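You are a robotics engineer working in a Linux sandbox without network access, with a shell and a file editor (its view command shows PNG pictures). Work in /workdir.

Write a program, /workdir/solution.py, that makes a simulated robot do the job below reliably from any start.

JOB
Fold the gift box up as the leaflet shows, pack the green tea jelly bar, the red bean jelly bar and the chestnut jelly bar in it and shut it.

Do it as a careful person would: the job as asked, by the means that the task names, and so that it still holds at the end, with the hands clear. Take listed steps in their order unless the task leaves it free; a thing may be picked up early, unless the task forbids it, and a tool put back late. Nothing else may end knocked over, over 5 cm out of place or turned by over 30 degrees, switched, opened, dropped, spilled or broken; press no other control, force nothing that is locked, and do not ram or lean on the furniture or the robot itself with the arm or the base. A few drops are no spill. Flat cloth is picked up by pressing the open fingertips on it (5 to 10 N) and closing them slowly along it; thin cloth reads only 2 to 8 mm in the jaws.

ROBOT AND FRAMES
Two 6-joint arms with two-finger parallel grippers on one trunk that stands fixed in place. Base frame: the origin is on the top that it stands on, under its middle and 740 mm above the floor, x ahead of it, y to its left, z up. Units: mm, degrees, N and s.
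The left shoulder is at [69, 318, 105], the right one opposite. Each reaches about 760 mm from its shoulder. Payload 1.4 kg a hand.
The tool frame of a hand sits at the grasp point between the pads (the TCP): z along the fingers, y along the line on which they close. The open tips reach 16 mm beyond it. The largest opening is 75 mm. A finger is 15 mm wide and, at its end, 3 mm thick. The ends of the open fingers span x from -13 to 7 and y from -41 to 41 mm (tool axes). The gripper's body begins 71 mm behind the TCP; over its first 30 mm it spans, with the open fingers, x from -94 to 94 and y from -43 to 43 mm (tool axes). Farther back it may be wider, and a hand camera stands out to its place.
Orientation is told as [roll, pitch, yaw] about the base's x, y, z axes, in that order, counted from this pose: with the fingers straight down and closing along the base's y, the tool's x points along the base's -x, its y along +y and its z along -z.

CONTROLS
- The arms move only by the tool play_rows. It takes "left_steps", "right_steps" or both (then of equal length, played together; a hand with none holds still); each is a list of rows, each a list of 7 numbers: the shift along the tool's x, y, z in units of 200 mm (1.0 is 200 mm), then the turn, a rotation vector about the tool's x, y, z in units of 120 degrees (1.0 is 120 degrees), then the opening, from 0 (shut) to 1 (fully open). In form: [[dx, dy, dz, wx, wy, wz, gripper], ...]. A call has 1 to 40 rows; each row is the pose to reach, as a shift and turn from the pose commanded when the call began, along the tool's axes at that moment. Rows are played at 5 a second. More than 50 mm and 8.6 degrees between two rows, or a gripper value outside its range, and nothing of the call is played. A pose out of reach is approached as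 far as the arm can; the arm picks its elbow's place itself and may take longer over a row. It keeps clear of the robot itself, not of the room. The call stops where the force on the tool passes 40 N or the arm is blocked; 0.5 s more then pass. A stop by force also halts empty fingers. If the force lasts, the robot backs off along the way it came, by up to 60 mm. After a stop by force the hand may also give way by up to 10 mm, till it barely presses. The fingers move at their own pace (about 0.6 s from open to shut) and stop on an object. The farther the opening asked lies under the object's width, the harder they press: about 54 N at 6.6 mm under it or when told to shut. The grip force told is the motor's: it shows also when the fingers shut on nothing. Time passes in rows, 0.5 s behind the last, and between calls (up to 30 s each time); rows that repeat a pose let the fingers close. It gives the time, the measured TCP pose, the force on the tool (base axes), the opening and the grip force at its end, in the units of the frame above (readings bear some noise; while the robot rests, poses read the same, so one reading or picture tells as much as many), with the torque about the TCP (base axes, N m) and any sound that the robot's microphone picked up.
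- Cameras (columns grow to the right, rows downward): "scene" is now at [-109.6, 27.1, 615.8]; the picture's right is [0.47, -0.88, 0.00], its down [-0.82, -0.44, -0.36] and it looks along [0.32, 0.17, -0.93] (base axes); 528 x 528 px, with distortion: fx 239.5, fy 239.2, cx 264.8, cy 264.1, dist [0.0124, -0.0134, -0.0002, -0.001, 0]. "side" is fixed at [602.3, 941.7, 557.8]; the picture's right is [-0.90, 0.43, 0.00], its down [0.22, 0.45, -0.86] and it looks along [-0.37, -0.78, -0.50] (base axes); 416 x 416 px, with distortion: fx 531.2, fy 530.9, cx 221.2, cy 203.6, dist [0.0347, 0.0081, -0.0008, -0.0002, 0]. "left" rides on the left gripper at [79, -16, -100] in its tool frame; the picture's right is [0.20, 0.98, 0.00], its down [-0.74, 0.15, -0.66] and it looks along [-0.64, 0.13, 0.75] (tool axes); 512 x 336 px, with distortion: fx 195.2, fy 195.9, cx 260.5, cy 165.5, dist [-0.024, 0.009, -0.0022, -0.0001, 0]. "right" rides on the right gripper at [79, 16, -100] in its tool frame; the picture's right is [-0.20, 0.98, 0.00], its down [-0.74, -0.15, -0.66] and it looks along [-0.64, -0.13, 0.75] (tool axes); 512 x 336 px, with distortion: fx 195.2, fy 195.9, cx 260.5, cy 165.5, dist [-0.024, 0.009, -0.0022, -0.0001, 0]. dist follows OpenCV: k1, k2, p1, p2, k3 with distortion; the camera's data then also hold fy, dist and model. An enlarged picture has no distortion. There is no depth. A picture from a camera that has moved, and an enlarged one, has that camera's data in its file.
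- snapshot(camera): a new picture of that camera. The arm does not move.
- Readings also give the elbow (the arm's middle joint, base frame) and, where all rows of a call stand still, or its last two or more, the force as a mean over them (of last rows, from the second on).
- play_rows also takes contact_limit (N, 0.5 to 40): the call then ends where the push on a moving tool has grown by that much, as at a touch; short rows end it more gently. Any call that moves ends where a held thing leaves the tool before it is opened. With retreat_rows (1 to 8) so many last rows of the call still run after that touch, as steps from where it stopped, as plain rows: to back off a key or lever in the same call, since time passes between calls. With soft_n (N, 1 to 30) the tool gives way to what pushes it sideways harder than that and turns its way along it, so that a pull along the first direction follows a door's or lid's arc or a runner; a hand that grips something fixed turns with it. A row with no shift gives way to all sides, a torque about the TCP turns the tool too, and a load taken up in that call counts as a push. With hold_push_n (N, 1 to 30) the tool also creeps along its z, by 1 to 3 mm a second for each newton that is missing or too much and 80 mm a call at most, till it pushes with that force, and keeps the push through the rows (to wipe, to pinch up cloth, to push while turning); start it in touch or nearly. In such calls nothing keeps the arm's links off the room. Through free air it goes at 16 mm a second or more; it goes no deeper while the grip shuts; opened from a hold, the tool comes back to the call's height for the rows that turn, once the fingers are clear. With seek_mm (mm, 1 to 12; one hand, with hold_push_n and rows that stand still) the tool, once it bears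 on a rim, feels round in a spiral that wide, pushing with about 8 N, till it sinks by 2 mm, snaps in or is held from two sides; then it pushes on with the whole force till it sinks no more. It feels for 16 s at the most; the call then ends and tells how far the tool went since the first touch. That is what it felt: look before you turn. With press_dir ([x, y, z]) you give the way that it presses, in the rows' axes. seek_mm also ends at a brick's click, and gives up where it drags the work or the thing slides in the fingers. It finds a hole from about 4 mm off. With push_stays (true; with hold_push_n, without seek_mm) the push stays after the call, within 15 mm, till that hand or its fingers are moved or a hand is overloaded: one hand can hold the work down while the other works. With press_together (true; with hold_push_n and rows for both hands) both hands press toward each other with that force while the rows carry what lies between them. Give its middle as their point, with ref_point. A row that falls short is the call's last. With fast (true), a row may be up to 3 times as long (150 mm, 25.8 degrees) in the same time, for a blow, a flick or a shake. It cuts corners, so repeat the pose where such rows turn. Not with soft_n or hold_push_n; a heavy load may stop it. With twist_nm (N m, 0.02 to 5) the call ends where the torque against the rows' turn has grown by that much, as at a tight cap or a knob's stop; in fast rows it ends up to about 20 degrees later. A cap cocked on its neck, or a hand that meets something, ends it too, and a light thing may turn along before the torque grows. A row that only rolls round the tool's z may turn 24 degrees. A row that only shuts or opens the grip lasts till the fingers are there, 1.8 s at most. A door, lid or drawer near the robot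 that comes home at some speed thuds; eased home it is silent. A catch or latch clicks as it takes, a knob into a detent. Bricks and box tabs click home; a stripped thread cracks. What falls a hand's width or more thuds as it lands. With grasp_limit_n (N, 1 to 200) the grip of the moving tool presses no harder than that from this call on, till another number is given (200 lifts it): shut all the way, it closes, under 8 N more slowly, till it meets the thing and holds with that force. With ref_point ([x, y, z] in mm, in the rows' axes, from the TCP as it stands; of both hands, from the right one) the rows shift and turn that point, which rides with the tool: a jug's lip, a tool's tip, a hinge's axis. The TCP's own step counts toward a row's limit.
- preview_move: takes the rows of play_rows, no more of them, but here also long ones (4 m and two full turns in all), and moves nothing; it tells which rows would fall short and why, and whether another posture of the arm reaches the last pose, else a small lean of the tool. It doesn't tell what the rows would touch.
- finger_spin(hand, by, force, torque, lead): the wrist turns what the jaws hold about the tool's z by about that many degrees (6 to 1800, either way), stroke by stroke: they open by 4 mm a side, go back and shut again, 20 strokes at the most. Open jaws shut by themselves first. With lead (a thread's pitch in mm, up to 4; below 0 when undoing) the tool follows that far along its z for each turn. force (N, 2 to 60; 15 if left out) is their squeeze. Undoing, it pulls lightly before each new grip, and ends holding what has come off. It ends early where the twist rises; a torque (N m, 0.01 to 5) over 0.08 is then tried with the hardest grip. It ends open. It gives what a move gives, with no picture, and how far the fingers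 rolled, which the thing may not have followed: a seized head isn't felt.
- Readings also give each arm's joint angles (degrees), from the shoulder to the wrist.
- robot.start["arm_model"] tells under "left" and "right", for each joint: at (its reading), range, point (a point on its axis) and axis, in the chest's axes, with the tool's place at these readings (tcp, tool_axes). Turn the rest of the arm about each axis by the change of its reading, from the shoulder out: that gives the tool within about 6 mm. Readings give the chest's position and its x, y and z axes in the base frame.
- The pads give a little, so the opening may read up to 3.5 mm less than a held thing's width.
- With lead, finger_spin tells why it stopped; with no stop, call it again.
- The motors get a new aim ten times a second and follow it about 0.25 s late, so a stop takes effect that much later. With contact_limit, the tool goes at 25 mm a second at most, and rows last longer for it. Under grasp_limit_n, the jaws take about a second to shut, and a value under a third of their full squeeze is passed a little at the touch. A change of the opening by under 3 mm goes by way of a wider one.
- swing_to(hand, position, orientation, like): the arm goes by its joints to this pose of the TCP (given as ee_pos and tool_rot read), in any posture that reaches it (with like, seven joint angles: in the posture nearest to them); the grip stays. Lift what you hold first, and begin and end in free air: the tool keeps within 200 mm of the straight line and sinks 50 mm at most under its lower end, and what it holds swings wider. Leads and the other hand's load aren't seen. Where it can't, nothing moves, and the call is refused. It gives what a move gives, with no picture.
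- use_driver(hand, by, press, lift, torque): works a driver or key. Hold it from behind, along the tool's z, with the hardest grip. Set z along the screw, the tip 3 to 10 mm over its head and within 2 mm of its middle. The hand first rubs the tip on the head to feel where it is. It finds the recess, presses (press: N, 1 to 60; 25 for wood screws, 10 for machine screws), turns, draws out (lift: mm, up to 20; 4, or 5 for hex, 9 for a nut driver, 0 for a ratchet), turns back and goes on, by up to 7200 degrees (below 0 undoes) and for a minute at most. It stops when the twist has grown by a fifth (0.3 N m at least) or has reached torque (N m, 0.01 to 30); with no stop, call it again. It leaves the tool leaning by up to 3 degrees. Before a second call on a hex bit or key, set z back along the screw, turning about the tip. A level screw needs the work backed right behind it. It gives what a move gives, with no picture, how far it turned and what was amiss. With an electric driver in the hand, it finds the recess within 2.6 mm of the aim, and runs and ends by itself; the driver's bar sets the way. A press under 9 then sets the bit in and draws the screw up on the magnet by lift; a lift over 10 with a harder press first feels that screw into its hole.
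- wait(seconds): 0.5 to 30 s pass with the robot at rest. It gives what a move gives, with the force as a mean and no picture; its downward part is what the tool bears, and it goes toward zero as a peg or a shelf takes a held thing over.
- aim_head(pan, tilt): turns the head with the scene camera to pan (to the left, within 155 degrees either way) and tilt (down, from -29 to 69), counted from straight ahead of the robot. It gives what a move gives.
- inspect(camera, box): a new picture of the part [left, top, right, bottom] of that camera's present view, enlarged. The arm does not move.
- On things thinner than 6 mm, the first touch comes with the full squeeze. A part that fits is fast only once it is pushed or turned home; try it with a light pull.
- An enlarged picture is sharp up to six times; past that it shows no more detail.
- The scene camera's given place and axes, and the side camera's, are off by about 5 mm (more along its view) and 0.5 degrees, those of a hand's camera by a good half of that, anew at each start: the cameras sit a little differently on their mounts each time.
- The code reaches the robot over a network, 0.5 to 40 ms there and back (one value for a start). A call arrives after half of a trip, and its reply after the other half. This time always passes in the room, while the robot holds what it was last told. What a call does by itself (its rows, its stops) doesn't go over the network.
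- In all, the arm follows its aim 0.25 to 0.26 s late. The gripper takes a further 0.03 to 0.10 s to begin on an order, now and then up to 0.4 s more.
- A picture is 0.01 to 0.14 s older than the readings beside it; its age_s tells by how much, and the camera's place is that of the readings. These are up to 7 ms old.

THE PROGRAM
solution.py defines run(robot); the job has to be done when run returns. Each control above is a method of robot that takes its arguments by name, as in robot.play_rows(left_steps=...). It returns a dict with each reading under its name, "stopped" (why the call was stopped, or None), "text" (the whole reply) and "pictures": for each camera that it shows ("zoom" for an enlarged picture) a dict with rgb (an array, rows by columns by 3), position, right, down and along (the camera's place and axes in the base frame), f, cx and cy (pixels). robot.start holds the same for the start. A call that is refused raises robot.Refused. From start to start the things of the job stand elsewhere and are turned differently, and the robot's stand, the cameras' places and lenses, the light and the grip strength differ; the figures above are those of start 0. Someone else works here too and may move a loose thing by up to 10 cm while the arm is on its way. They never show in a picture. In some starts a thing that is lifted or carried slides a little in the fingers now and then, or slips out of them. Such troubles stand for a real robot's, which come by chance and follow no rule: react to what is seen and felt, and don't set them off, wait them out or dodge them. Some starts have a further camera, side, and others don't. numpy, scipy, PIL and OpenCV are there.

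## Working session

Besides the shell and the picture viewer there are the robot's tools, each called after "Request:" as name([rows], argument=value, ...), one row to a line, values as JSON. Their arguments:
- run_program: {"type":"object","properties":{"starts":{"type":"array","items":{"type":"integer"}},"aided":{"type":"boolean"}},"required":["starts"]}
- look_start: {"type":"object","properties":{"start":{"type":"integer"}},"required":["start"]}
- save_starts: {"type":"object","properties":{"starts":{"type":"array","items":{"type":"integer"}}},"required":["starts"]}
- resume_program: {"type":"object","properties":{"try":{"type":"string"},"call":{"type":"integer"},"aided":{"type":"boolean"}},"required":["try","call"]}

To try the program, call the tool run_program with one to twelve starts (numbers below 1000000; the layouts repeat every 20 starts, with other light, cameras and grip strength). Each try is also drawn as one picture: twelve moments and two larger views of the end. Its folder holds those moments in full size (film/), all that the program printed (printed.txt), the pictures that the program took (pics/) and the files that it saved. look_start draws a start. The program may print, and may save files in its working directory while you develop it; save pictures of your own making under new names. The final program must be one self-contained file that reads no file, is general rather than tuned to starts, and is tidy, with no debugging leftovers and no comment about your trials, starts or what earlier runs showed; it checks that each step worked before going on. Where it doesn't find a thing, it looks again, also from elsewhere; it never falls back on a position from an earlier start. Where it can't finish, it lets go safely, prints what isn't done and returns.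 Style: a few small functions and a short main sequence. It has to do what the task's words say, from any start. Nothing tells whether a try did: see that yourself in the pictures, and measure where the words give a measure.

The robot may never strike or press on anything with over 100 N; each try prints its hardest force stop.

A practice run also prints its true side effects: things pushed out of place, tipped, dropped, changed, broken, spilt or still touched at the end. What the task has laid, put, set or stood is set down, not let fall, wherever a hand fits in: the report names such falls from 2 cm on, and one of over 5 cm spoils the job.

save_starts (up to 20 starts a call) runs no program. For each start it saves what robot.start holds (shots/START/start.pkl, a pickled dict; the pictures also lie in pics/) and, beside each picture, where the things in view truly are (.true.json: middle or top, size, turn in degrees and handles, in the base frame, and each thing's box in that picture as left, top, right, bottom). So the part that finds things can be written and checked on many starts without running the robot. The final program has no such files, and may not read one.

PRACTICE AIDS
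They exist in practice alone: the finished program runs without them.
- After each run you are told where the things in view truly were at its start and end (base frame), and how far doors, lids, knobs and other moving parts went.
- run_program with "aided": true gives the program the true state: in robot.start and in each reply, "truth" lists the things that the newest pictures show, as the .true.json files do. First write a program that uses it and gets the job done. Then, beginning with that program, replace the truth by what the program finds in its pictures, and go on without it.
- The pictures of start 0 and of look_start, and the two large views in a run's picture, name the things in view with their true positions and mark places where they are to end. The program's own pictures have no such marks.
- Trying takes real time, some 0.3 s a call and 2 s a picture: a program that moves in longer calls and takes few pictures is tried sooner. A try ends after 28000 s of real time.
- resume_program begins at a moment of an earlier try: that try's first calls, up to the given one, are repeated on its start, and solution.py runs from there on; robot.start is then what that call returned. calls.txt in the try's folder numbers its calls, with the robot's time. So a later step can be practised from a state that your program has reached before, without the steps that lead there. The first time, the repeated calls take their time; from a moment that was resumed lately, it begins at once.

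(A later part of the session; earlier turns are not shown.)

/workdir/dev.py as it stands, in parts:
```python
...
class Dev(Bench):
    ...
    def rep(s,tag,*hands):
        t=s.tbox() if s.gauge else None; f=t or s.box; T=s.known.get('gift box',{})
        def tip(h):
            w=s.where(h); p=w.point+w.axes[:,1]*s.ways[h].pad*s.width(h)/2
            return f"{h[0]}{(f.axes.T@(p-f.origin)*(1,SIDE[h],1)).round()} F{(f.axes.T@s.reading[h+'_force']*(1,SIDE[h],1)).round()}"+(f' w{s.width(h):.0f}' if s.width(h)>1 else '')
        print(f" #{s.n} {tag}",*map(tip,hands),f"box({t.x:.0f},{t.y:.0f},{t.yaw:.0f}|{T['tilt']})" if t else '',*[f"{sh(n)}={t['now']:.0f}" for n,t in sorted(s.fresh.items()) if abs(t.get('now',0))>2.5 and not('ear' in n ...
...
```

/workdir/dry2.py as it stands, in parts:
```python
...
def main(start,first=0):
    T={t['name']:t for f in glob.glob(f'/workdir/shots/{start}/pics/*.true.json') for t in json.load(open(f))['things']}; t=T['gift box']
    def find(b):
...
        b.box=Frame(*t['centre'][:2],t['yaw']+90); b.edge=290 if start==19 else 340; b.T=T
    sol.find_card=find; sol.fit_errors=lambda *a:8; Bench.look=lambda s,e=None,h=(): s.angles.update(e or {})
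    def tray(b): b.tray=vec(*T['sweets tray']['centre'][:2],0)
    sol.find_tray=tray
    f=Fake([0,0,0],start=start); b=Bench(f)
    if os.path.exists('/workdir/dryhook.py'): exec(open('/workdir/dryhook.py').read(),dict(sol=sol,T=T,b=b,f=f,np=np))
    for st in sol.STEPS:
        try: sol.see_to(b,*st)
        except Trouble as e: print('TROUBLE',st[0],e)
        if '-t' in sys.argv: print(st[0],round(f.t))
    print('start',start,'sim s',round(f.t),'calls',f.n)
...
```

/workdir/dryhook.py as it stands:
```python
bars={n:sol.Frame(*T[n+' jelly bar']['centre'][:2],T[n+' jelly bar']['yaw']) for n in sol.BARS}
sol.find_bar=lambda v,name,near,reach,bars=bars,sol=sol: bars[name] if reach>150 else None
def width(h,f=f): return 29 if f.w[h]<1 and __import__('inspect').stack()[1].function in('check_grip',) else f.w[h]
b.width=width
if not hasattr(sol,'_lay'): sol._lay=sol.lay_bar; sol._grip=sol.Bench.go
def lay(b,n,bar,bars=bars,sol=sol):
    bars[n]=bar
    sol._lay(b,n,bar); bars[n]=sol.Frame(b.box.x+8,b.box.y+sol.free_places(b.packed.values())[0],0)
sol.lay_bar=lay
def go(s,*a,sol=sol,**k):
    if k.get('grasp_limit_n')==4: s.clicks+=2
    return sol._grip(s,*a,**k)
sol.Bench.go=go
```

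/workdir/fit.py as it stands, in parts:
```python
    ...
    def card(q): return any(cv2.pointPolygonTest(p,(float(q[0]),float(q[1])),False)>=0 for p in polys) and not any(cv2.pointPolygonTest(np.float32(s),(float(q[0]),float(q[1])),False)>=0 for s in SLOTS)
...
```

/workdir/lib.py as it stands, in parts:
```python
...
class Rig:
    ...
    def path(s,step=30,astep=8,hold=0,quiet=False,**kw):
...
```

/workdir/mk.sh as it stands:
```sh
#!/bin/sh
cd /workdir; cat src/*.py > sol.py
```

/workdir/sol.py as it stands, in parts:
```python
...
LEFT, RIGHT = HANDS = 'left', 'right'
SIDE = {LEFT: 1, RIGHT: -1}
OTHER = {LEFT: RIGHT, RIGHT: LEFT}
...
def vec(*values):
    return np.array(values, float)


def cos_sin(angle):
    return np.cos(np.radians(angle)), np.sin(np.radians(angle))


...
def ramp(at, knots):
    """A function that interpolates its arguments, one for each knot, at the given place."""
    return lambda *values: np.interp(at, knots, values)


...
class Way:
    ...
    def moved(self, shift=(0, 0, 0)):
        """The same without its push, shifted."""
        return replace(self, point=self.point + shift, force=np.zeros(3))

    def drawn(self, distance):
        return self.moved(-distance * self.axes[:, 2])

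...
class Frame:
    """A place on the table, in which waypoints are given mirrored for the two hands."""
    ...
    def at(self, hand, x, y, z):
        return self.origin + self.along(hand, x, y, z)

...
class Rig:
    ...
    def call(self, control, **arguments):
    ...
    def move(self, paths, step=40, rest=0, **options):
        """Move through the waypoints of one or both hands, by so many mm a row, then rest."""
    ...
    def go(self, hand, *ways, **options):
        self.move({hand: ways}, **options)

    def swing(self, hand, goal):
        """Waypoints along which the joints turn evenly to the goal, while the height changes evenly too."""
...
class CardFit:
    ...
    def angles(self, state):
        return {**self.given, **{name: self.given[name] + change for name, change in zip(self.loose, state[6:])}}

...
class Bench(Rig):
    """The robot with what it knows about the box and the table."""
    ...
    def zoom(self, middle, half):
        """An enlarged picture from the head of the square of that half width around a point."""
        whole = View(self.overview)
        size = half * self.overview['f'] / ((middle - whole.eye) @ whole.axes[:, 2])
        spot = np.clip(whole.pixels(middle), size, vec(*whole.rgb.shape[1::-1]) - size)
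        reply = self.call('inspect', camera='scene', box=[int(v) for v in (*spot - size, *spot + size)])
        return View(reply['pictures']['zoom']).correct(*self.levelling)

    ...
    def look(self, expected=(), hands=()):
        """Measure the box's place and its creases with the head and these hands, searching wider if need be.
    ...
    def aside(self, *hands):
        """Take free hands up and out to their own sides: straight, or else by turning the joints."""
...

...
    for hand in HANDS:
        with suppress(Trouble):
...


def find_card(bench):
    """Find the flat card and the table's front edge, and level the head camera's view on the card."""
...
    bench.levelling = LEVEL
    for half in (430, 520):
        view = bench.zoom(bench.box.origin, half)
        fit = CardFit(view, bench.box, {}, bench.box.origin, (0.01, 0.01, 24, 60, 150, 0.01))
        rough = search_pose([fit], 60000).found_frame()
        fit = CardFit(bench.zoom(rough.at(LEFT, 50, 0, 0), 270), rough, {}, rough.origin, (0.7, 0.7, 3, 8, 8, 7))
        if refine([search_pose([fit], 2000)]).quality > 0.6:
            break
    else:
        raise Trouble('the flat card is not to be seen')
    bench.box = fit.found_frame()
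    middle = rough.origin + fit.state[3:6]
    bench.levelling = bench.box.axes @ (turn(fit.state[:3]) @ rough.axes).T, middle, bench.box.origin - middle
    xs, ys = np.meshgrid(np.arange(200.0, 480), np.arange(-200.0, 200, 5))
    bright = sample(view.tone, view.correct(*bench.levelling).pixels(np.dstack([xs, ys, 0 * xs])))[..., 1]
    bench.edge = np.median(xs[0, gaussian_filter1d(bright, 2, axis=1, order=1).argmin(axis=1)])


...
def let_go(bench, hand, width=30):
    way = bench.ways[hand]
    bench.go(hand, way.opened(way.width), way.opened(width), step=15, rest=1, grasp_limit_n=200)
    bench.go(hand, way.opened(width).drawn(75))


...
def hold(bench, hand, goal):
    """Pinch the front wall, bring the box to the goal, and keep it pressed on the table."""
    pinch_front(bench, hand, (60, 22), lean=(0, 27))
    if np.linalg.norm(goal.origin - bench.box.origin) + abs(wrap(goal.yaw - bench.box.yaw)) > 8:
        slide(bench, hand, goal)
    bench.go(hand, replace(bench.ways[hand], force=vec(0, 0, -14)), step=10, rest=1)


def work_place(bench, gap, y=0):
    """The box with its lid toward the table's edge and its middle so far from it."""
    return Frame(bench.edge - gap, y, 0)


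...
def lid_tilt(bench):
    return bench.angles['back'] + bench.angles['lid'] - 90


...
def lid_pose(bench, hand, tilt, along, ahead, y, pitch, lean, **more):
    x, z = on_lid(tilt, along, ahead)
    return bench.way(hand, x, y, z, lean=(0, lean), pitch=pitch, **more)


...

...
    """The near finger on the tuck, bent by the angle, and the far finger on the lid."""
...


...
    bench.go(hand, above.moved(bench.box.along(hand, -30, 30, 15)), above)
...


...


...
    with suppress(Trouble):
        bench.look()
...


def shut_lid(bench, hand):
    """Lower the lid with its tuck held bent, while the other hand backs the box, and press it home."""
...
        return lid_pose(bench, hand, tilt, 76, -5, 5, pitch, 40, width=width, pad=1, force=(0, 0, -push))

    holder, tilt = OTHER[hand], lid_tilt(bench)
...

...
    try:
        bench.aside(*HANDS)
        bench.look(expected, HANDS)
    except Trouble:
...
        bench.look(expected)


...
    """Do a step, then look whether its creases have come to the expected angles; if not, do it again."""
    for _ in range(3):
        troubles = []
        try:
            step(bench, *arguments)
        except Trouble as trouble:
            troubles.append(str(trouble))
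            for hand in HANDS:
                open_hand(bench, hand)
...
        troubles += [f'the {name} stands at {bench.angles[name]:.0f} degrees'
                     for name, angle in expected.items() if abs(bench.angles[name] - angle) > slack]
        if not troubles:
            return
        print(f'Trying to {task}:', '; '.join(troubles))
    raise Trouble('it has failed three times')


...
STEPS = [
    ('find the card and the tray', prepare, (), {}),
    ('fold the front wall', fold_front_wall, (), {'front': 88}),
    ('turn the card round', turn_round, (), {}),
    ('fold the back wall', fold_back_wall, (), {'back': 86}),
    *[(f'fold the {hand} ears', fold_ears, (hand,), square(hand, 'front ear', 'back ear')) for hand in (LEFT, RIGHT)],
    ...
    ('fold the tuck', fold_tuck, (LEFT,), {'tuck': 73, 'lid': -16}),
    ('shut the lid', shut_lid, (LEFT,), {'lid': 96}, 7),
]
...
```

View /workdir/tmp/a.png

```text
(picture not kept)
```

```bash
cd /workdir; python3 - <<'E'
def sub(f,a,b,n=1):
    s=open(f).read(); assert s.count(a)>=1,(f,a); open(f,'w').write(s.replace(a,b) if n==0 else s.replace(a,b,n))
s=open('src/f_lid.py').read()
s=s[:s.index('def nest_way')]+'''def nest_way(bench, hand, tilt, angle, width=34, push=3.5, rise=5):
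    """The near finger on the tuck, bent by the angle, and the far finger on the lid."""
    (c, s), at = cos_sin(angle), ramp(tilt, (-25, 5, 15, 75))
    pitch = at(-8, -9.5, -10, 36)
    along, ahead = vec(110.5 + 30 * c + 1.5 * s, 30 * s - 1.5 * c) + rise * vec(*cos_sin(pitch - tilt))
    x, z = -push * vec(*cos_sin(tilt + angle)) - push / 3.5 * at(0, 0, 1.3, 2.2) * vec(*cos_sin(tilt))
    return lid_pose(bench, hand, tilt, along, ahead, 5, pitch, 45, width=width, pad=-1, force=(x, 0, z))


def bend_tuck_under(bench, hand, end):
    """Come down astride the tuck's crease and close in on it, while the lid goes on to that tilt."""
    tilts = np.linspace(lid_tilt(bench), end, 4)
    above = nest_way(bench, hand, tilts[0], 73, 58, 0, 27)
    bench.go(hand, above.moved(bench.box.along(hand, -30, 30, 15)), above)
    bench.go(hand, *[nest_way(bench, hand, *values)
                     for values in zip(tilts, (73, 84, 98, 110), (53, 48, 42, 34), (0.5, 2, 3.5, 3.5))], step=12, rest=3)
    bench.angles.update(lid=end + 85 - bench.angles['back'], tuck=122)


def backing_ways(bench, hand):
    """The way in from the side to the table just behind the back wall."""
    return [bench.way(hand, *place, lean=(6, 56), camera=182) for place in ((92, 155, 50), (88, 30, 18), (68, 25, 12), (67, 25, 4))]


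def back_box(bench, hand):
    """Plant the fingers on the table behind the box, so that it cannot slide away."""
    bench.go(hand, bench.way(hand, 10, 200, 90, lean=(0, 35), camera=150))
    with suppress(Trouble):
        bench.look()
    *ways, down = backing_ways(bench, hand)
    bench.go(hand, *ways)
    bench.go(hand, down, replace(down, point=down.point - vec(0, 0, 2), force=vec(0, 0, -10)), step=10, rest=1)


def shut_lid(bench, hand):
    """Lower the lid with its tuck held bent, while the other hand backs the box, and press it home."""
    def on_top(tilt, width, pitch, push):
        return lid_pose(bench, hand, tilt, 76, -5, 5, pitch, 40, width=width, pad=1, force=(0, 0, -push))

    holder, tilt = OTHER[hand], lid_tilt(bench)
    if tilt < 10:
        hold(bench, holder, work_place(bench, 82, -40))
        bend_tuck_under(bench, hand, 8)
        let_go(bench, holder)
    back_box(bench, holder)
    if 10 <= tilt < 72:
        bend_tuck_under(bench, hand, min(tilt, 56))
    if tilt < 72:
        bench.go(hand, *[nest_way(bench, hand, a, 114) for a in (15, 28, 40, 50, 58, 66, 75) if a > min(tilt, 56)], step=12, rest=1)
        way = bench.ways[hand]
        bench.ways[hand] = replace(way, point=way.point + SIDE[hand] * way.width * way.axes[:, 1], pad=SIDE[hand])
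        bench.go(hand, on_top(76, 42, 15, 2), on_top(79, 62, 6, 2), step=10)
    else:
        bench.go(hand, on_top(tilt, 70, 4, 0).drawn(60), on_top(tilt, 70, 4, 0).drawn(10))
    bench.go(hand, on_top(85, 70, 4, 2), on_top(91, 70, 4, 4), step=10, rest=2)
    bench.call('wait', seconds=6)
    bench.move({hand: [bench.ways[hand].drawn(60)], holder: backing_ways(bench, holder)[::-1]}, step=20)
'''
open('src/f_lid.py','w').write(s)
sub('src/g_run.py','''def see_to(bench, task, step, arguments, expected):''','''def survey(bench, expected):
    """Look at the box with all three cameras or, failing that, with the head alone and the hands far out."""
    try:
        bench.aside(*HANDS)
        bench.look(expected, HANDS)
    except Trouble:
        clear_view(bench)
        bench.look(expected)


def see_to(bench, task, step, arguments, expected, slack=17):''')
sub('src/g_run.py','''        bench.aside(*HANDS)
        bench.look(expected, HANDS)
        troubles +=''','''        survey(bench, expected)
        troubles +=''')
sub('src/g_run.py','> 17]','> slack]')
sub('src/g_run.py',"{'lid': 92})","{'lid': 96}, 7)")
sub('src/c_job.py','''def find_card(bench):
    """Find the flat card and the table's front edge, and level the head camera's view on the card."""
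    bench.move({hand: [Frame(0, 0, 0).way(hand, (350, 330, 105), camera=180)] for hand in HANDS})
''','''def clear_view(bench):
    for hand in HANDS:
        with suppress(Trouble):
            bench.go(hand, *bench.swing(hand, Frame(0, 0, 0).way(hand, (350, 330, 105), camera=180)))


def find_card(bench):
    """Find the flat card and the table's front edge, and level the head camera's view on the card."""
    clear_view(bench)
''')
sub('dry2.py',"b.move({hand: [Frame(0, 0, 0).way(hand, (350, 330, 105), camera=180)] for hand in HANDS})","sol.clear_view(b)")
sub('dry2.py',"e=None,h=():","e=None,h=():")
E
./mk.sh; python3 dry2.py 0 8 3 14
cat > solution.py <<'E'
import sys,time; sys.path.insert(0,'/workdir')
import dev
from sol import *
def st(b):
    time.sleep(9.5); dev.sol.see_to(b,*STEPS[14])
def run(robot):
    dev.run(robot,source='074_start48',steps=[st],first=0,verbose=('shut_lid','back_box','bend_tuck_under'))
E
```

```text
start 0 sim s 500 calls 221
start 8 sim s 509 calls 229
 WARN ['pick_bar:1102'] 7 rows {'lcam': (-6, 7)}
 WARN ['pick_bar:1103'] 8 rows {'lcam': (-6, 8)}
 WARN ['pick_bar:1106'] 3 rows {'lcam': (-3, 1)}
 WARN ['lay_bar:1127'] 11 rows {'lcam': (-4, 4)}
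start 3 sim s 501 calls 221
start 14 sim s 529 calls 237
```

```bash
cd /workdir; python3 - <<'E'
def sub(f,a,b,n=1):
    s=open(f).read(); assert s.count(a)>=1,(f,a); open(f,'w').write(s.replace(a,b) if n==0 else s.replace(a,b,n))
sub('src/c_job.py','''    for hand in HANDS:
        with suppress(Trouble):
            bench.go(hand, *bench.swing(hand, Frame(0, 0, 0).way(hand, (350, 330, 105), camera=180)))
''','''    with suppress(Trouble):
        bench.move({hand: [Frame(0, 0, 0).way(hand, (350, 330, 105), camera=180)] for hand in HANDS})
''')
E
./mk.sh
```

```text
(no output)
```

Request:
resume_program(try="074_start48", call=349, aided=true)

```text
start 48: the program ran to its end; ended at 694 s after 20 calls; force stops 0; side effects: none; picture: runs/080_start48/film.png
truly, at the start (base frame, mm): gift box middle [195.0, 65.0, 1.0], turned 78.0 degrees; green tea jelly bar middle [222.0, 370.0, 13.0], turned 13.0 degrees; gift box inside top [191.0, 66.0, 2.0], turned 78.0 degrees; red bean jelly bar middle [210.0, 441.0, 13.0], turned 6.0 degrees; chestnut jelly bar middle [198.0, 512.0, 13.0], turned 12.0 degrees; gift box right front ear middle [299.0, 163.0, 1.0], turned to -0.0 degrees (shut 90.0, open 0.0); gift box right inner wall middle [233.0, 239.0, 1.0], turned to 0.0 degrees (shut 90.0, open 0.0); gift box right wall top middle [227.0, 212.0, 1.0], turned to 0.0 degrees (shut 90.0, open 0.0); gift box right outer wall middle [221.0, 184.0, 1.0], turned to 0.0 degrees (shut 90.0, open 0.0); sweets tray middle [210.0, 441.0, 6.0], turned 10.0 degrees; gift box left front ear middle [249.0, -67.0, 1.0], turned to -0.0 degrees (shut 90.0, open 0.0); gift box right back ear middle [142.0, 197.0, 1.0], turned to 0.0 degrees (shut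 90.0, open 0.0); gift box front wall middle [275.0, 48.0, 1.0], turned to 0.0 degrees (shut 90.0, open 0.0); gift box left inner wall middle [157.0, -109.0, 1.0], turned to 0.0 degrees (shut 90.0, open 0.0); gift box left wall top middle [163.0, -82.0, 1.0], turned to 0.0 degrees (shut 90.0, open 0.0); gift box left outer wall middle [169.0, -54.0, 1.0], turned to -0.0 degrees (shut 90.0, open 0.0)
truly, at the end (base frame, mm): gift box middle [261.0, -36.0, 1.0], turned -90.0 degrees; gift box right wall top middle [261.0, -130.0, 53.0], turned to 89.1 degrees (shut 90.0, open 0.0); gift box right back ear middle [295.0, -129.0, 28.0], turned to 89.4 degrees (shut 90.0, open 0.0); gift box right outer wall middle [261.0, -132.0, 27.0], turned to 89.4 degrees (shut 90.0, open 0.0); gift box right lid wing middle [265.0, -122.0, 33.0], turned to 93.5 degrees (shut 90.0, open 0.0); gift box right inner wall middle [261.0, -127.0, 28.0], turned to 90.1 degrees (shut 90.0, open 0.0); gift box right front ear middle [229.0, -129.0, 26.0], turned to 89.5 degrees (shut 90.0, open 0.0); gift box left wall top middle [262.0, 58.0, 53.0], turned to 88.8 degrees (shut 90.0, open 0.0); gift box left outer wall middle [262.0, 60.0, 27.0], turned to 89.4 degrees (shut 90.0, open 0.0); gift box left inner wall middle [262.0, 55.0, 28.0], turned to 90.4 degrees (shut 90.0, open 0.0); gift box left lid wing middle [266.0, 50.0, 33.0], turned to 94.0 degrees (shut 90.0, open 0.0); gift box left front ear middle [230.0, 58.0, 26.0], turned to 89.5 degrees (shut 90.0, open 0.0); gift box lid middle [268.0, -36.0, 52.0], turned to 96.1 degrees (shut 90.0, open 0.0); sweets tray middle [210.0, 441.0, 6.0], turned 10.0 degrees; gift box back wall middle [320.0, -36.0, 27.0], turned to 84.3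 degrees (shut 90.0, open 0.0); gift box tuck flap middle [210.0, -36.0, 29.0], turned to 82.6 degrees (shut 90.0, open 0.0)
truly, parts that move: gift box right front ear turns from 90 (shut) to 0 (open) degrees: -0 at the start, -0 to 89.5 on the way, 89.5 at the end; gift box right inner wall turns from 90 (shut) to 0 (open) degrees: 0 at the start, 0 to 90.1 on the way, 90.1 at the end; gift box right wall top turns from 90 (shut) to 0 (open) degrees: 0 at the start, 0 to 89.1 on the way, 89.1 at the end; gift box right outer wall turns from 90 (shut) to 0 (open) degrees: 0 at the start, 0 to 89.5 on the way, 89.4 at the end; gift box left front ear turns from 90 (shut) to 0 (open) degrees: -0 at the start, -0 to 89.5 on the way, 89.5 at the end; gift box right back ear turns from 90 (shut) to 0 (open) degrees: 0 at the start, 0 to 89.4 on the way, 89.4 at the end; gift box front wall turns from 90 (shut) to 0 (open) degrees: 0 at the start, 0 to 89.7 on the way, 88.9 at the end; gift box left inner wall turns from 90 (shut) to 0 (open) degrees: 0 at the start, 0 to 90.6 on the way, 90.4 at the end
from /workdir/runs/074_start48/st_641.1.pkl 1
== 0 st (call 349, 641 s) #353 bend_tuck_unde:1248 l[ 72.   8. 204.] F[0. 0. 1.] w58 box(267,-41,-1|0) back=84 front=90 Lwing=94 lid=-15 Rlin=90 Rrim=89 Rside=90 Rwing=94 tuck=72
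 #354 bend_tuck_unde:1249 l[ 27.   7. 149.] F[ 1. -1.  2.] w34 box(267,-41,-1|0) back=84 front=90 Lwing=94 lid=9 Rlin=90 Rrim=89 Rside=90 Rwing=94 tuck=120
 #357 back_box:1261 r[  9. 204.  90.] F[-1. -1. -1.] box(267,-41,0|0) back=84 Lrim=89 Lwing=94 lid=9 Rlin=90 Rrim=89 Rside=90 Rwing=94 tuck=120
 #358 look (267,-39,0) err(0,1,0) front=90 back=87/84 lid=5/9
 #359 back_box:1265 r[67. 31.  8.] F[ 2. -0.  0.] box(267,-41,0|0) back=84 front=90 Lwing=94 lid=9 Rlin=90 Rrim=89 Rside=90 Rwing=94 tuck=120
 #360 back_box:1266 r[67. 35. -7.] F[-0.  1.  9.] box(267,-41,0|0) back=84 front=90 Lwing=94 lid=9 Rlin=90 Rrim=89 Rside=90 Rwing=94 tuck=120
 #361 shut_lid:1283 l[-42.   5.  61.] F[-0. -1.  0.] w35 box(268,-41,0|0) back=84 front=90 Lrim=89 Lwing=94 lid=79 Rlin=90 Rside=90 Rwing=94 tuck=116
 #362 shut_lid:1286 l[-13.   7.  70.] F[1. 0. 1.] w62 box(267,-40,0|0) back=84 front=89 Lrim=89 Lwing=94 lid=88 Rlin=90 Rside=89 Rwing=94 tuck=89
 #363 shut_lid:1289 l[-18.   9.  57.] F[0. 1. 6.] w70 box(267,-40,0|0) back=84 front=89 Lrim=89 lid=98 Rlin=90 Rrim=89 Rside=89 Rwing=94 tuck=81
 #369 look (266,-38,0) err(1,2,0) front=97 back=87 lid=93
== end (call 369, 694 s) clicks 4
```

```bash
cd /workdir; python3 - <<'E'
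def sub(f,a,b,n=1):
    s=open(f).read(); assert s.count(a)>=1,(f,a); open(f,'w').write(s.replace(a,b) if n==0 else s.replace(a,b,n))
sub('src/f_lid.py','''    bench.move({hand: [bench.ways[hand].drawn(60)], holder: backing_ways(bench, holder)[::-1]}, step=20)
''','''    bench.go(hand, bench.ways[hand].drawn(45), step=20)
    square_up(bench, hand)
''')
sub('src/f_lid.py','''def backing_ways(bench, hand):
    """The way in from the side to the table just behind the back wall."""
    return [bench.way(hand, *place, lean=(6, 56), camera=182) for place in ((92, 155, 50), (88, 30, 18), (68, 25, 12), (67, 25, 4))]
''','''def behind_way(bench, hand, x, y, z, force=(0, 0, 0)):
    return bench.way(hand, x, y, z, lean=(6, 56), camera=182, force=force)
''')
sub('src/f_lid.py','''    *ways, down = backing_ways(bench, hand)
    bench.go(hand, *ways)
    bench.go(hand, down, replace(down, point=down.point - vec(0, 0, 2), force=vec(0, 0, -10)), step=10, rest=1)
''','''    bench.go(hand, *[behind_way(bench, hand, *place) for place in ((92, 155, 50), (88, 30, 18), (68, 25, 12))])
    bench.go(hand, behind_way(bench, hand, 67, 25, 4), behind_way(bench, hand, 67, 25, 2, (0, 0, -10)), step=10, rest=1)


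def square_up(bench, hand):
    """Press the back wall upright between this hand at the front wall and the other one, which is behind it."""
    def press(*stages, **options):
        bench.move({hand: [bench.way(hand, -59 - gap, 0, z, lean=(-18, 35), force=(push, 0, 0)) for gap, z, _, push in stages],
                    OTHER[hand]: [behind_way(bench, OTHER[hand], 65 + gap, 0, z, (-push, 0, 0)) for gap, _, z, push in stages]}, **options)

    bench.go(OTHER[hand], behind_way(bench, OTHER[hand], 70, 25, 8), step=10)
    press((25, 85, 25, 0), (14, 36, 40, 0), step=25)
    press((0, 36, 40, 0), (0, 36, 40, 5), step=6, rest=10)
    press((0, 36, 40, 0), (14, 36, 40, 0), (20, 85, 85, 0), step=15)
''')
E
./mk.sh; python3 dry2.py 0 8
cat > solution.py <<'E'
import sys,time; sys.path.insert(0,'/workdir')
import dev
from sol import *
def spoil(bench):
    hand,holder=LEFT,RIGHT
    hold(bench, holder, work_place(bench, 82, -40))
    bend_tuck_under(bench, hand, 8)
    let_go(bench, holder)
    back_box(bench, holder)
    bench.go(hand, *[nest_way(bench, hand, a, 114) for a in (15, 28, 40, 50)], step=12, rest=1)
    way = bench.ways[hand]
    bench.ways[hand] = replace(way, point=way.point + SIDE[hand] * way.width * way.axes[:, 1], pad=SIDE[hand])
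    def on_top(tilt, width, pitch, push):
        return lid_pose(bench, hand, tilt, 76, -5, 5, pitch, 40, width=width, pad=1, force=(0, 0, -push))
    bench.go(hand,on_top(50,70,0,1),rest=2)
    bench.go(hand,on_top(65,70,0,2),on_top(78,70,0,3),step=10,rest=5)
    bench.move({hand:[bench.ways[hand].drawn(80)],holder:[behind_way(bench,holder,70,25,8),behind_way(bench,holder,88,30,18),behind_way(bench,holder,92,155,50)]},step=20)
    dev.sol.survey(bench,{'lid':96}); bench.rep('spoilt')
def st(b):
    dev.sol.see_to(b,*STEPS[14]); b.rep('done')
def run(robot):
    dev.run(robot,source='074_start48',steps=[spoil,st],first=0,verbose=('shut_lid','bend_tuck_under','square_up'))
E
```

```text
start 0 sim s 503 calls 224
start 8 sim s 511 calls 232
```

Request:
resume_program(try="074_start48", call=349, aided=true)

```text
start 48: the program ran to its end; ended at 816 s after 76 calls; force stops 0; side effects: none; picture: runs/081_start48/film.png
truly, at the start (base frame, mm): gift box middle [195.0, 65.0, 1.0], turned 78.0 degrees; green tea jelly bar middle [222.0, 370.0, 13.0], turned 13.0 degrees; gift box inside top [191.0, 66.0, 2.0], turned 78.0 degrees; red bean jelly bar middle [210.0, 441.0, 13.0], turned 6.0 degrees; chestnut jelly bar middle [198.0, 512.0, 13.0], turned 12.0 degrees; gift box right front ear middle [299.0, 163.0, 1.0], turned to -0.0 degrees (shut 90.0, open 0.0); gift box right inner wall middle [233.0, 239.0, 1.0], turned to 0.0 degrees (shut 90.0, open 0.0); gift box right wall top middle [227.0, 212.0, 1.0], turned to 0.0 degrees (shut 90.0, open 0.0); gift box right outer wall middle [221.0, 184.0, 1.0], turned to 0.0 degrees (shut 90.0, open 0.0); sweets tray middle [210.0, 441.0, 6.0], turned 10.0 degrees; gift box left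 front ear middle [249.0, -67.0, 1.0], turned to -0.0 degrees (shut 90.0, open 0.0); gift box right back ear middle [142.0, 197.0, 1.0], turned to 0.0 degrees (shut 90.0, open 0.0); gift box front wall middle [275.0, 48.0, 1.0], turned to 0.0 degrees (shut 90.0, open 0.0); gift box left inner wall middle [157.0, -109.0, 1.0], turned to 0.0 degrees (shut 90.0, open 0.0); gift box left wall top middle [163.0, -82.0, 1.0], turned to 0.0 degrees (shut 90.0, open 0.0); gift box left outer wall middle [169.0, -54.0, 1.0], turned to -0.0 degrees (shut 90.0, open 0.0)
truly, at the end (base frame, mm): gift box middle [278.0, -24.0, 1.0], turned -113.0 degrees; green tea jelly bar middle [267.0, -72.0, 11.0], turned -24.0 degrees; gift box inside top [282.0, -26.0, 2.0], turned -113.0 degrees; red bean jelly bar middle [279.0, -34.0, 11.0], turned -22.0 degrees; chestnut jelly bar middle [295.0, 4.0, 11.0], turned -23.0 degrees; gift box right lid wing middle [244.0, -104.0, 77.0], turned to 93.3 degrees (shut 90.0, open 0.0); gift box right back ear middle [270.0, -123.0, 25.0], turned to 89.5 degrees (shut 90.0, open 0.0); gift box right wall top middle [242.0, -111.0, 53.0], turned to 89.1 degrees (shut 90.0, open 0.0); gift box right outer wall middle [241.0, -113.0, 27.0], turned to 89.5 degrees (shut 90.0, open 0.0); gift box right inner wall middle [243.0, -108.0, 28.0], turned to 90.1 degrees (shut 90.0, open 0.0); gift box right front ear middle [213.0, -99.0, 25.0], turned to 89.5 degrees (shut 90.0, open 0.0); gift box left wall top middle [314.0, 62.0, 53.0], turned to 88.9 degrees (shut 90.0, open 0.0); gift box left lid wing middle [311.0, 55.0, 77.0], turned to 93.8 degrees (shut 90.0, open 0.0); gift box left outer wall middle [315.0, 64.0, 27.0], turned to 89.5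 degrees (shut 90.0, open 0.0); gift box left inner wall middle [313.0, 59.0, 28.0], turned to 90.3 degrees (shut 90.0, open 0.0); gift box lid middle [291.0, -30.0, 90.0], turned to 46.8 degrees (shut 90.0, open 0.0)
truly, parts that move: gift box right front ear turns from 90 (shut) to 0 (open) degrees: -0 at the start, -0 to 89.5 on the way, 89.5 at the end; gift box right inner wall turns from 90 (shut) to 0 (open) degrees: 0 at the start, 0 to 90.1 on the way, 90.1 at the end; gift box right wall top turns from 90 (shut) to 0 (open) degrees: 0 at the start, 0 to 89.1 on the way, 89.1 at the end; gift box right outer wall turns from 90 (shut) to 0 (open) degrees: 0 at the start, 0 to 89.5 on the way, 89.5 at the end; gift box left front ear turns from 90 (shut) to 0 (open) degrees: -0 at the start, -0 to 89.5 on the way, 89.5 at the end; gift box right back ear turns from 90 (shut) to 0 (open) degrees: 0 at the start, 0 to 89.5 on the way, 89.5 at the end; gift box front wall turns from 90 (shut) to 0 (open) degrees: 0 at the start, 0 to 90.7 on the way, 90.7 at the end; gift box left inner wall turns from 90 (shut) to 0 (open) degrees: 0 at the start, 0 to 90.6 on the way, 90.3 at the end
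=89 front=90 Lrim=89 Lwing=94 lid=74 Rlin=90 Rrim=89 Rside=90 Rwing=93 tuck=70
 #394 shut_lid:1293 l[-52.  -8.  67.] F[-2. -1.  3.] w35 box(286,-33,-14|0) back=89 front=90 Lrim=89 Lwing=94 lid=88 Rlin=90 Rrim=89 Rside=90 Rwing=93 tuck=49
 #395 shut_lid:1296 l[-26.   6.  67.] F[-1.  1.  2.] w62 box(286,-33,-14|0) back=89 front=90 Lwing=94 lid=86 Rlin=90 Rrim=89 Rside=90 Rwing=93 tuck=60
 #396 shut_lid:1299 l[-24.   7.  62.] F[-2.  2.  6.] w70 box(286,-33,-14|0) back=89 front=90 Lwing=94 lid=89 Rlin=90 Rrim=89 Rside=90 Rwing=93 tuck=36
 #398 shut_lid:1301 l[-29.  28.  91.] F[ 1. -0.  0.] w70 box(286,-32,-14|0) back=89 front=90 Lwing=94 lid=72 Rlin=90 Rrim=89 Rside=90 Rwing=93 tuck=54
 #399 square_up:1273 r[66. 28.  2.] F[-2.  1. -0.] box(286,-32,-14|0) back=89 front=90 Lrim=89 Lwing=94 lid=71 Rlin=90 Rrim=89 Rside=90 Rwing=93 tuck=54
 #406 look (280,-31,-16) err(0,1,0) front=89 back=91/90 lid=46/47
Trying to shut the lid: the lid stands at 46 degrees
 #408 look (280,-31,-16) err(0,1,0) front=89 back=91 lid=46/47
 #411 bend_tuck_unde:1248 l[-60.   6. 138.] F[-1.  1. -2.] w58 box(280,-32,-16|0) back=90 front=90 Lrim=89 Lwing=94 lid=47 Rlin=90 Rrim=89 Rside=90 Rwing=93 tuck=70
 #412 bend_tuck_unde:1249 l[-46.   7.  98.] F[-2. -1.  1.] w35 box(284,-32,-18|0) back=90 front=90 Lrim=89 Lwing=94 lid=70 Rlin=90 Rrim=89 Rside=90 Rwing=93 tuck=70
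 #413 shut_lid:1293 l[-54.  -8.  66.] F[-3. -1.  4.] w34 box(288,-32,-20|0) back=90 front=90 Lrim=89 Lwing=94 lid=87 Rlin=90 Rrim=89 Rside=90 Rwing=93 tuck=54
 #414 shut_lid:1296 l[-28.   2.  67.] F[-1.  1.  1.] w62 box(290,-31,-22|0) back=90 front=90 Lrim=89 Lwing=94 lid=85 Rlin=90 Rrim=89 Rside=90 Rwing=93 tuck=58
 #415 shut_lid:1299 l[-27.   2.  62.] F[-1.  2.  9.] w70 box(290,-31,-22|0) back=90 front=90 Lrim=89 Lwing=94 lid=88 Rlin=90 Rrim=89 Rside=90 Rwing=93 tuck=42
 #417 shut_lid:1301 l[-31.  24.  89.] F[ 2. -0. -1.] w70 box(290,-30,-22|0) back=91 front=90 Lrim=89 Lwing=94 lid=71 Rlin=90 Rrim=89 Rside=90 Rwing=93 tuck=54
 #418 square_up:1273 r[66. 28.  2.] F[-0.  0. -1.] box(289,-30,-22|0) back=91 front=90 Lrim=89 Lwing=94 lid=69 Rlin=90 Rrim=89 Rside=90 Rwing=93 tuck=54
 #425 look (283,-27,-22) err(0,0,1) front=90 back=92/92 lid=46/47
Trying to shut the lid: the lid stands at 46 degrees
TROUBLE it has failed three times ['st:20', 'see_to:1345']
 #425 at l[-95. 254.  96.] F[-1. -1. -1.] r[ 97. 196.  99.] F[-0.  0. -0.] box(283,-28,-23|0) back=92 Llin=90 Lrim=89 Lside=90 Lwing=94 lid=47 Rlin=90 Rrim=89 Rside=90 Rwing=93
```

```bash
cd /workdir; sed -E 's/ (Lrim|Rrim|Llin|Rlin|Lside|Rside|Lwing|Rwing)=[0-9]+//g' runs/081_start48/printed.txt | head -32; python3 viz.py 081 4 400 -8:
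```

```text
from /workdir/runs/074_start48/st_641.1.pkl 1
== 0 spoil (call 349, 641 s) #353 bend_tuck_unde:1248 l[ 73.   6. 204.] F[-3.  2. -2.] w58 box(267,-41,0|0) back=84 front=90 lid=-15 tuck=72
 #354 bend_tuck_unde:1249 l[ 26.   7. 149.] F[ 2. -1.  2.] w34 box(267,-41,0|0) back=84 front=90 lid=8 tuck=120
 #358 look (267,-39,0) err(0,1,0) front=90 back=87/84 lid=5/8
 #368 look (265,-38,0) err(0,1,0) front=89 back=88 lid=47/47
 #368 spoilt box(265,-39,0|0) lid=47
== 1 st (call 368, 676 s) #370 look (265,-38,0) err(0,1,0) front=89 back=88 lid=46/47
 #373 bend_tuck_unde:1248 l[-55.   7. 143.] F[-1.  1. -1.] w58 box(265,-39,0|0) back=87 lid=47 tuck=66
 #374 bend_tuck_unde:1249 l[-41.  13. 101.] F[-2. -1.  1.] w34 box(268,-40,-2|0) back=87 front=90 lid=71 tuck=73
 #375 shut_lid:1293 l[-51.  -6.  70.] F[-3. -0.  4.] w34 box(269,-40,-2|0) back=87 front=90 lid=88 tuck=52
 #376 shut_lid:1296 l[-19.   9.  68.] F[-0.  1. -1.] w62 box(269,-39,-2|0) back=87 front=90 lid=87 tuck=60
 #377 shut_lid:1299 l[-19.   9.  63.] F[-1.  1.  8.] w70 box(269,-40,-2|0) back=88 front=90 lid=90 tuck=34
 #379 shut_lid:1301 l[-23.  31.  91.] F[ 1. -3.  0.] w70 box(268,-39,-2|0) back=88 front=90 lid=72 tuck=54
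 #380 square_up:1273 r[67. 27.  4.] F[ 1. -0. -1.] box(268,-39,-2|0) back=88 front=90 lid=72 tuck=54
 #387 look (279,-31,-9) err(0,1,0) front=89 back=89 lid=52/52
Trying to shut the lid: the lid stands at 52 degrees
 #389 look (279,-31,-9) err(0,1,0) front=89 back=90 lid=52/52
 #392 bend_tuck_unde:1248 l[-66.   7. 130.] F[-1.  2. -1.] w58 box(279,-33,-9|0) back=89 front=90 lid=52 tuck=69
 #393 bend_tuck_unde:1249 l[-48.   9.  92.] F[-2.  0.  1.] w35 box(284,-33,-13|0) back=89 front=90 lid=74 tuck=70
 #394 shut_lid:1293 l[-52.  -8.  67.] F[-2. -1.  3.] w35 box(286,-33,-14|0) back=89 front=90 lid=88 tuck=49
 #395 shut_lid:1296 l[-26.   6.  67.] F[-1.  1.  2.] w62 box(286,-33,-14|0) back=89 front=90 lid=86 tuck=60
 #396 shut_lid:1299 l[-24.   7.  62.] F[-2.  2.  6.] w70 box(286,-33,-14|0) back=89 front=90 lid=89 tuck=36
 #398 shut_lid:1301 l[-29.  28.  91.] F[ 1. -0.  0.] w70 box(286,-32,-14|0) back=89 front=90 lid=72 tuck=54
 #399 square_up:1273 r[66. 28.  2.] F[-2.  1. -0.] box(286,-32,-14|0) back=89 front=90 lid=71 tuck=54
 #406 look (280,-31,-16) err(0,1,0) front=89 back=91/90 lid=46/47
Trying to shut the lid: the lid stands at 46 degrees
 #408 look (280,-31,-16) err(0,1,0) front=89 back=91 lid=46/47
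 #411 bend_tuck_unde:1248 l[-60.   6. 138.] F[-1.  1. -2.] w58 box(280,-32,-16|0) back=90 front=90 lid=47 tuck=70
 #412 bend_tuck_unde:1249 l[-46.   7.  98.] F[-2. -1.  1.] w35 box(284,-32,-18|0) back=90 front=90 lid=70 tuck=70
 #413 shut_lid:1293 l[-54.  -8.  66.] F[-3. -1.  4.] w34 box(288,-32,-20|0) back=90 front=90 lid=87 tuck=54
 #414 shut_lid:1296 l[-28.   2.  67.] F[-1.  1.  1.] w62 box(290,-31,-22|0) back=90 front=90 lid=85 tuck=58
 #415 shut_lid:1299 l[-27.   2.  62.] F[-1.  2.  9.] w70 box(290,-31,-22|0) back=90 front=90 lid=88 tuck=42
runs/081_start48 8
```

View /workdir/tmp/a.png

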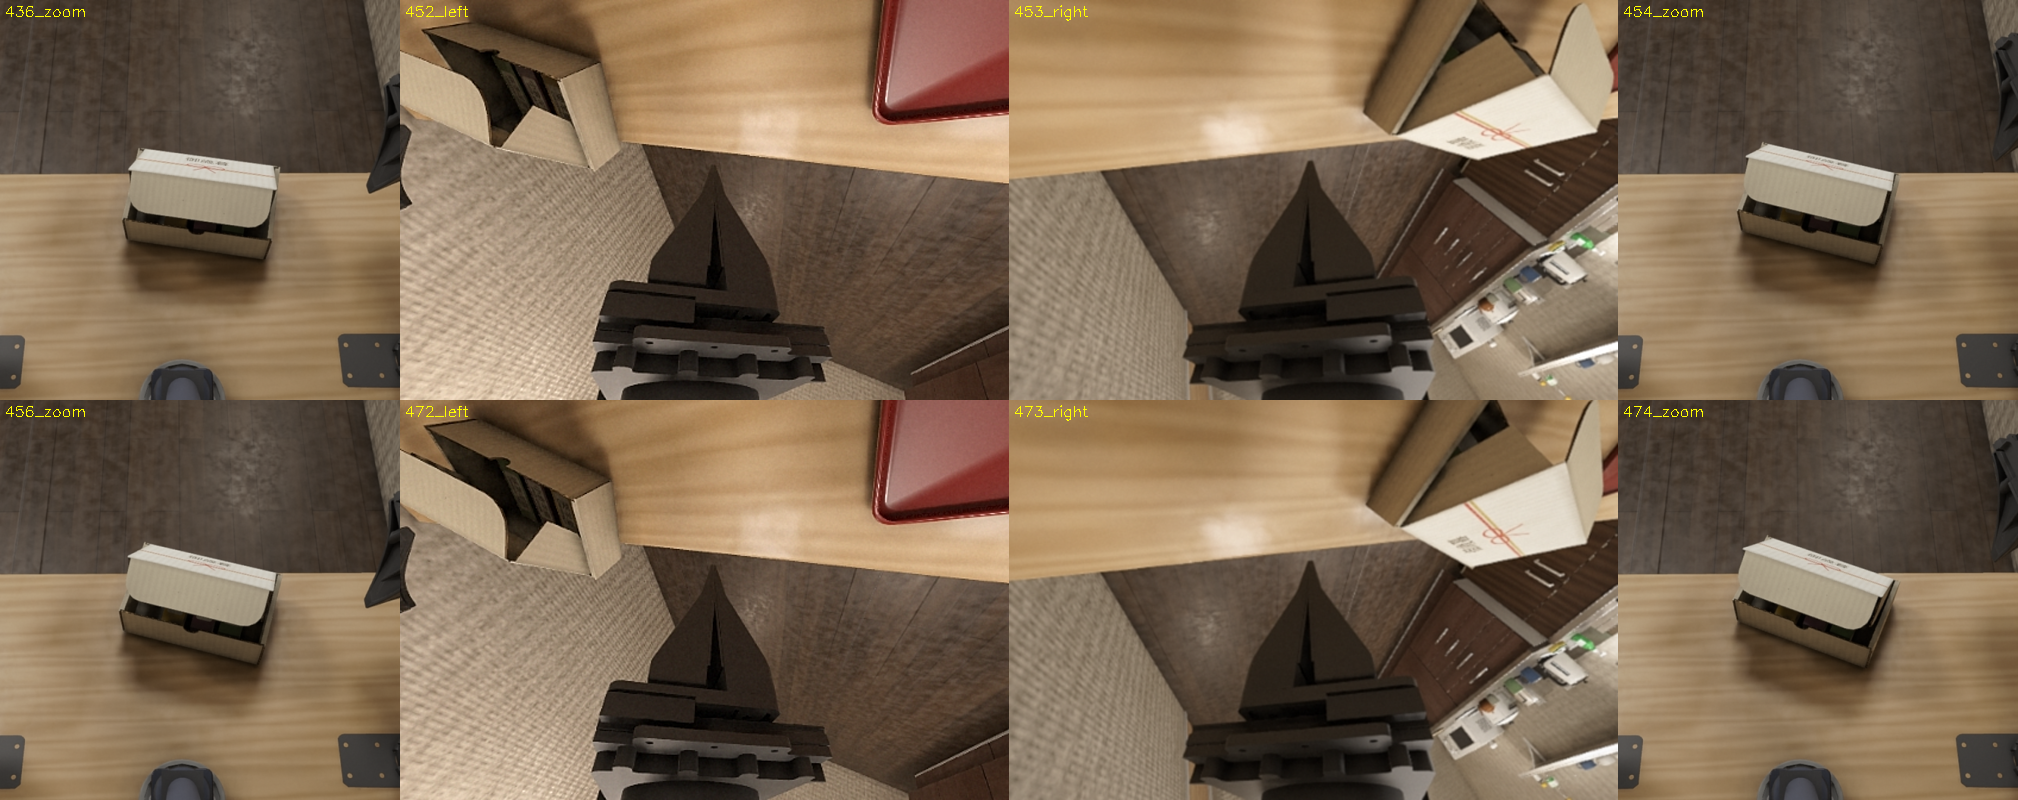

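```bash
cd /workdir; cp solution.py tmp/spoil_solution.py; cat > solution.py <<'E'
import sys,time; sys.path.insert(0,'/workdir')
import dev
from sol import *
def st(b):
    mv=b.move
    def m(*a,**k):
        mv(*a,**k)
        if sys._getframe(1).f_code.co_name=='press': dev.Bench.zoom(b,b.box.at('left',10,0,50),170); b.rep('press',*HANDS)
    b.move=m
    try: dev.sol.see_to(b,*STEPS[14])
    finally: del b.move
def run(robot):
    dev.run(robot,source='074_start48',steps=[st],first=0)
E
```

```text
(no output)
```

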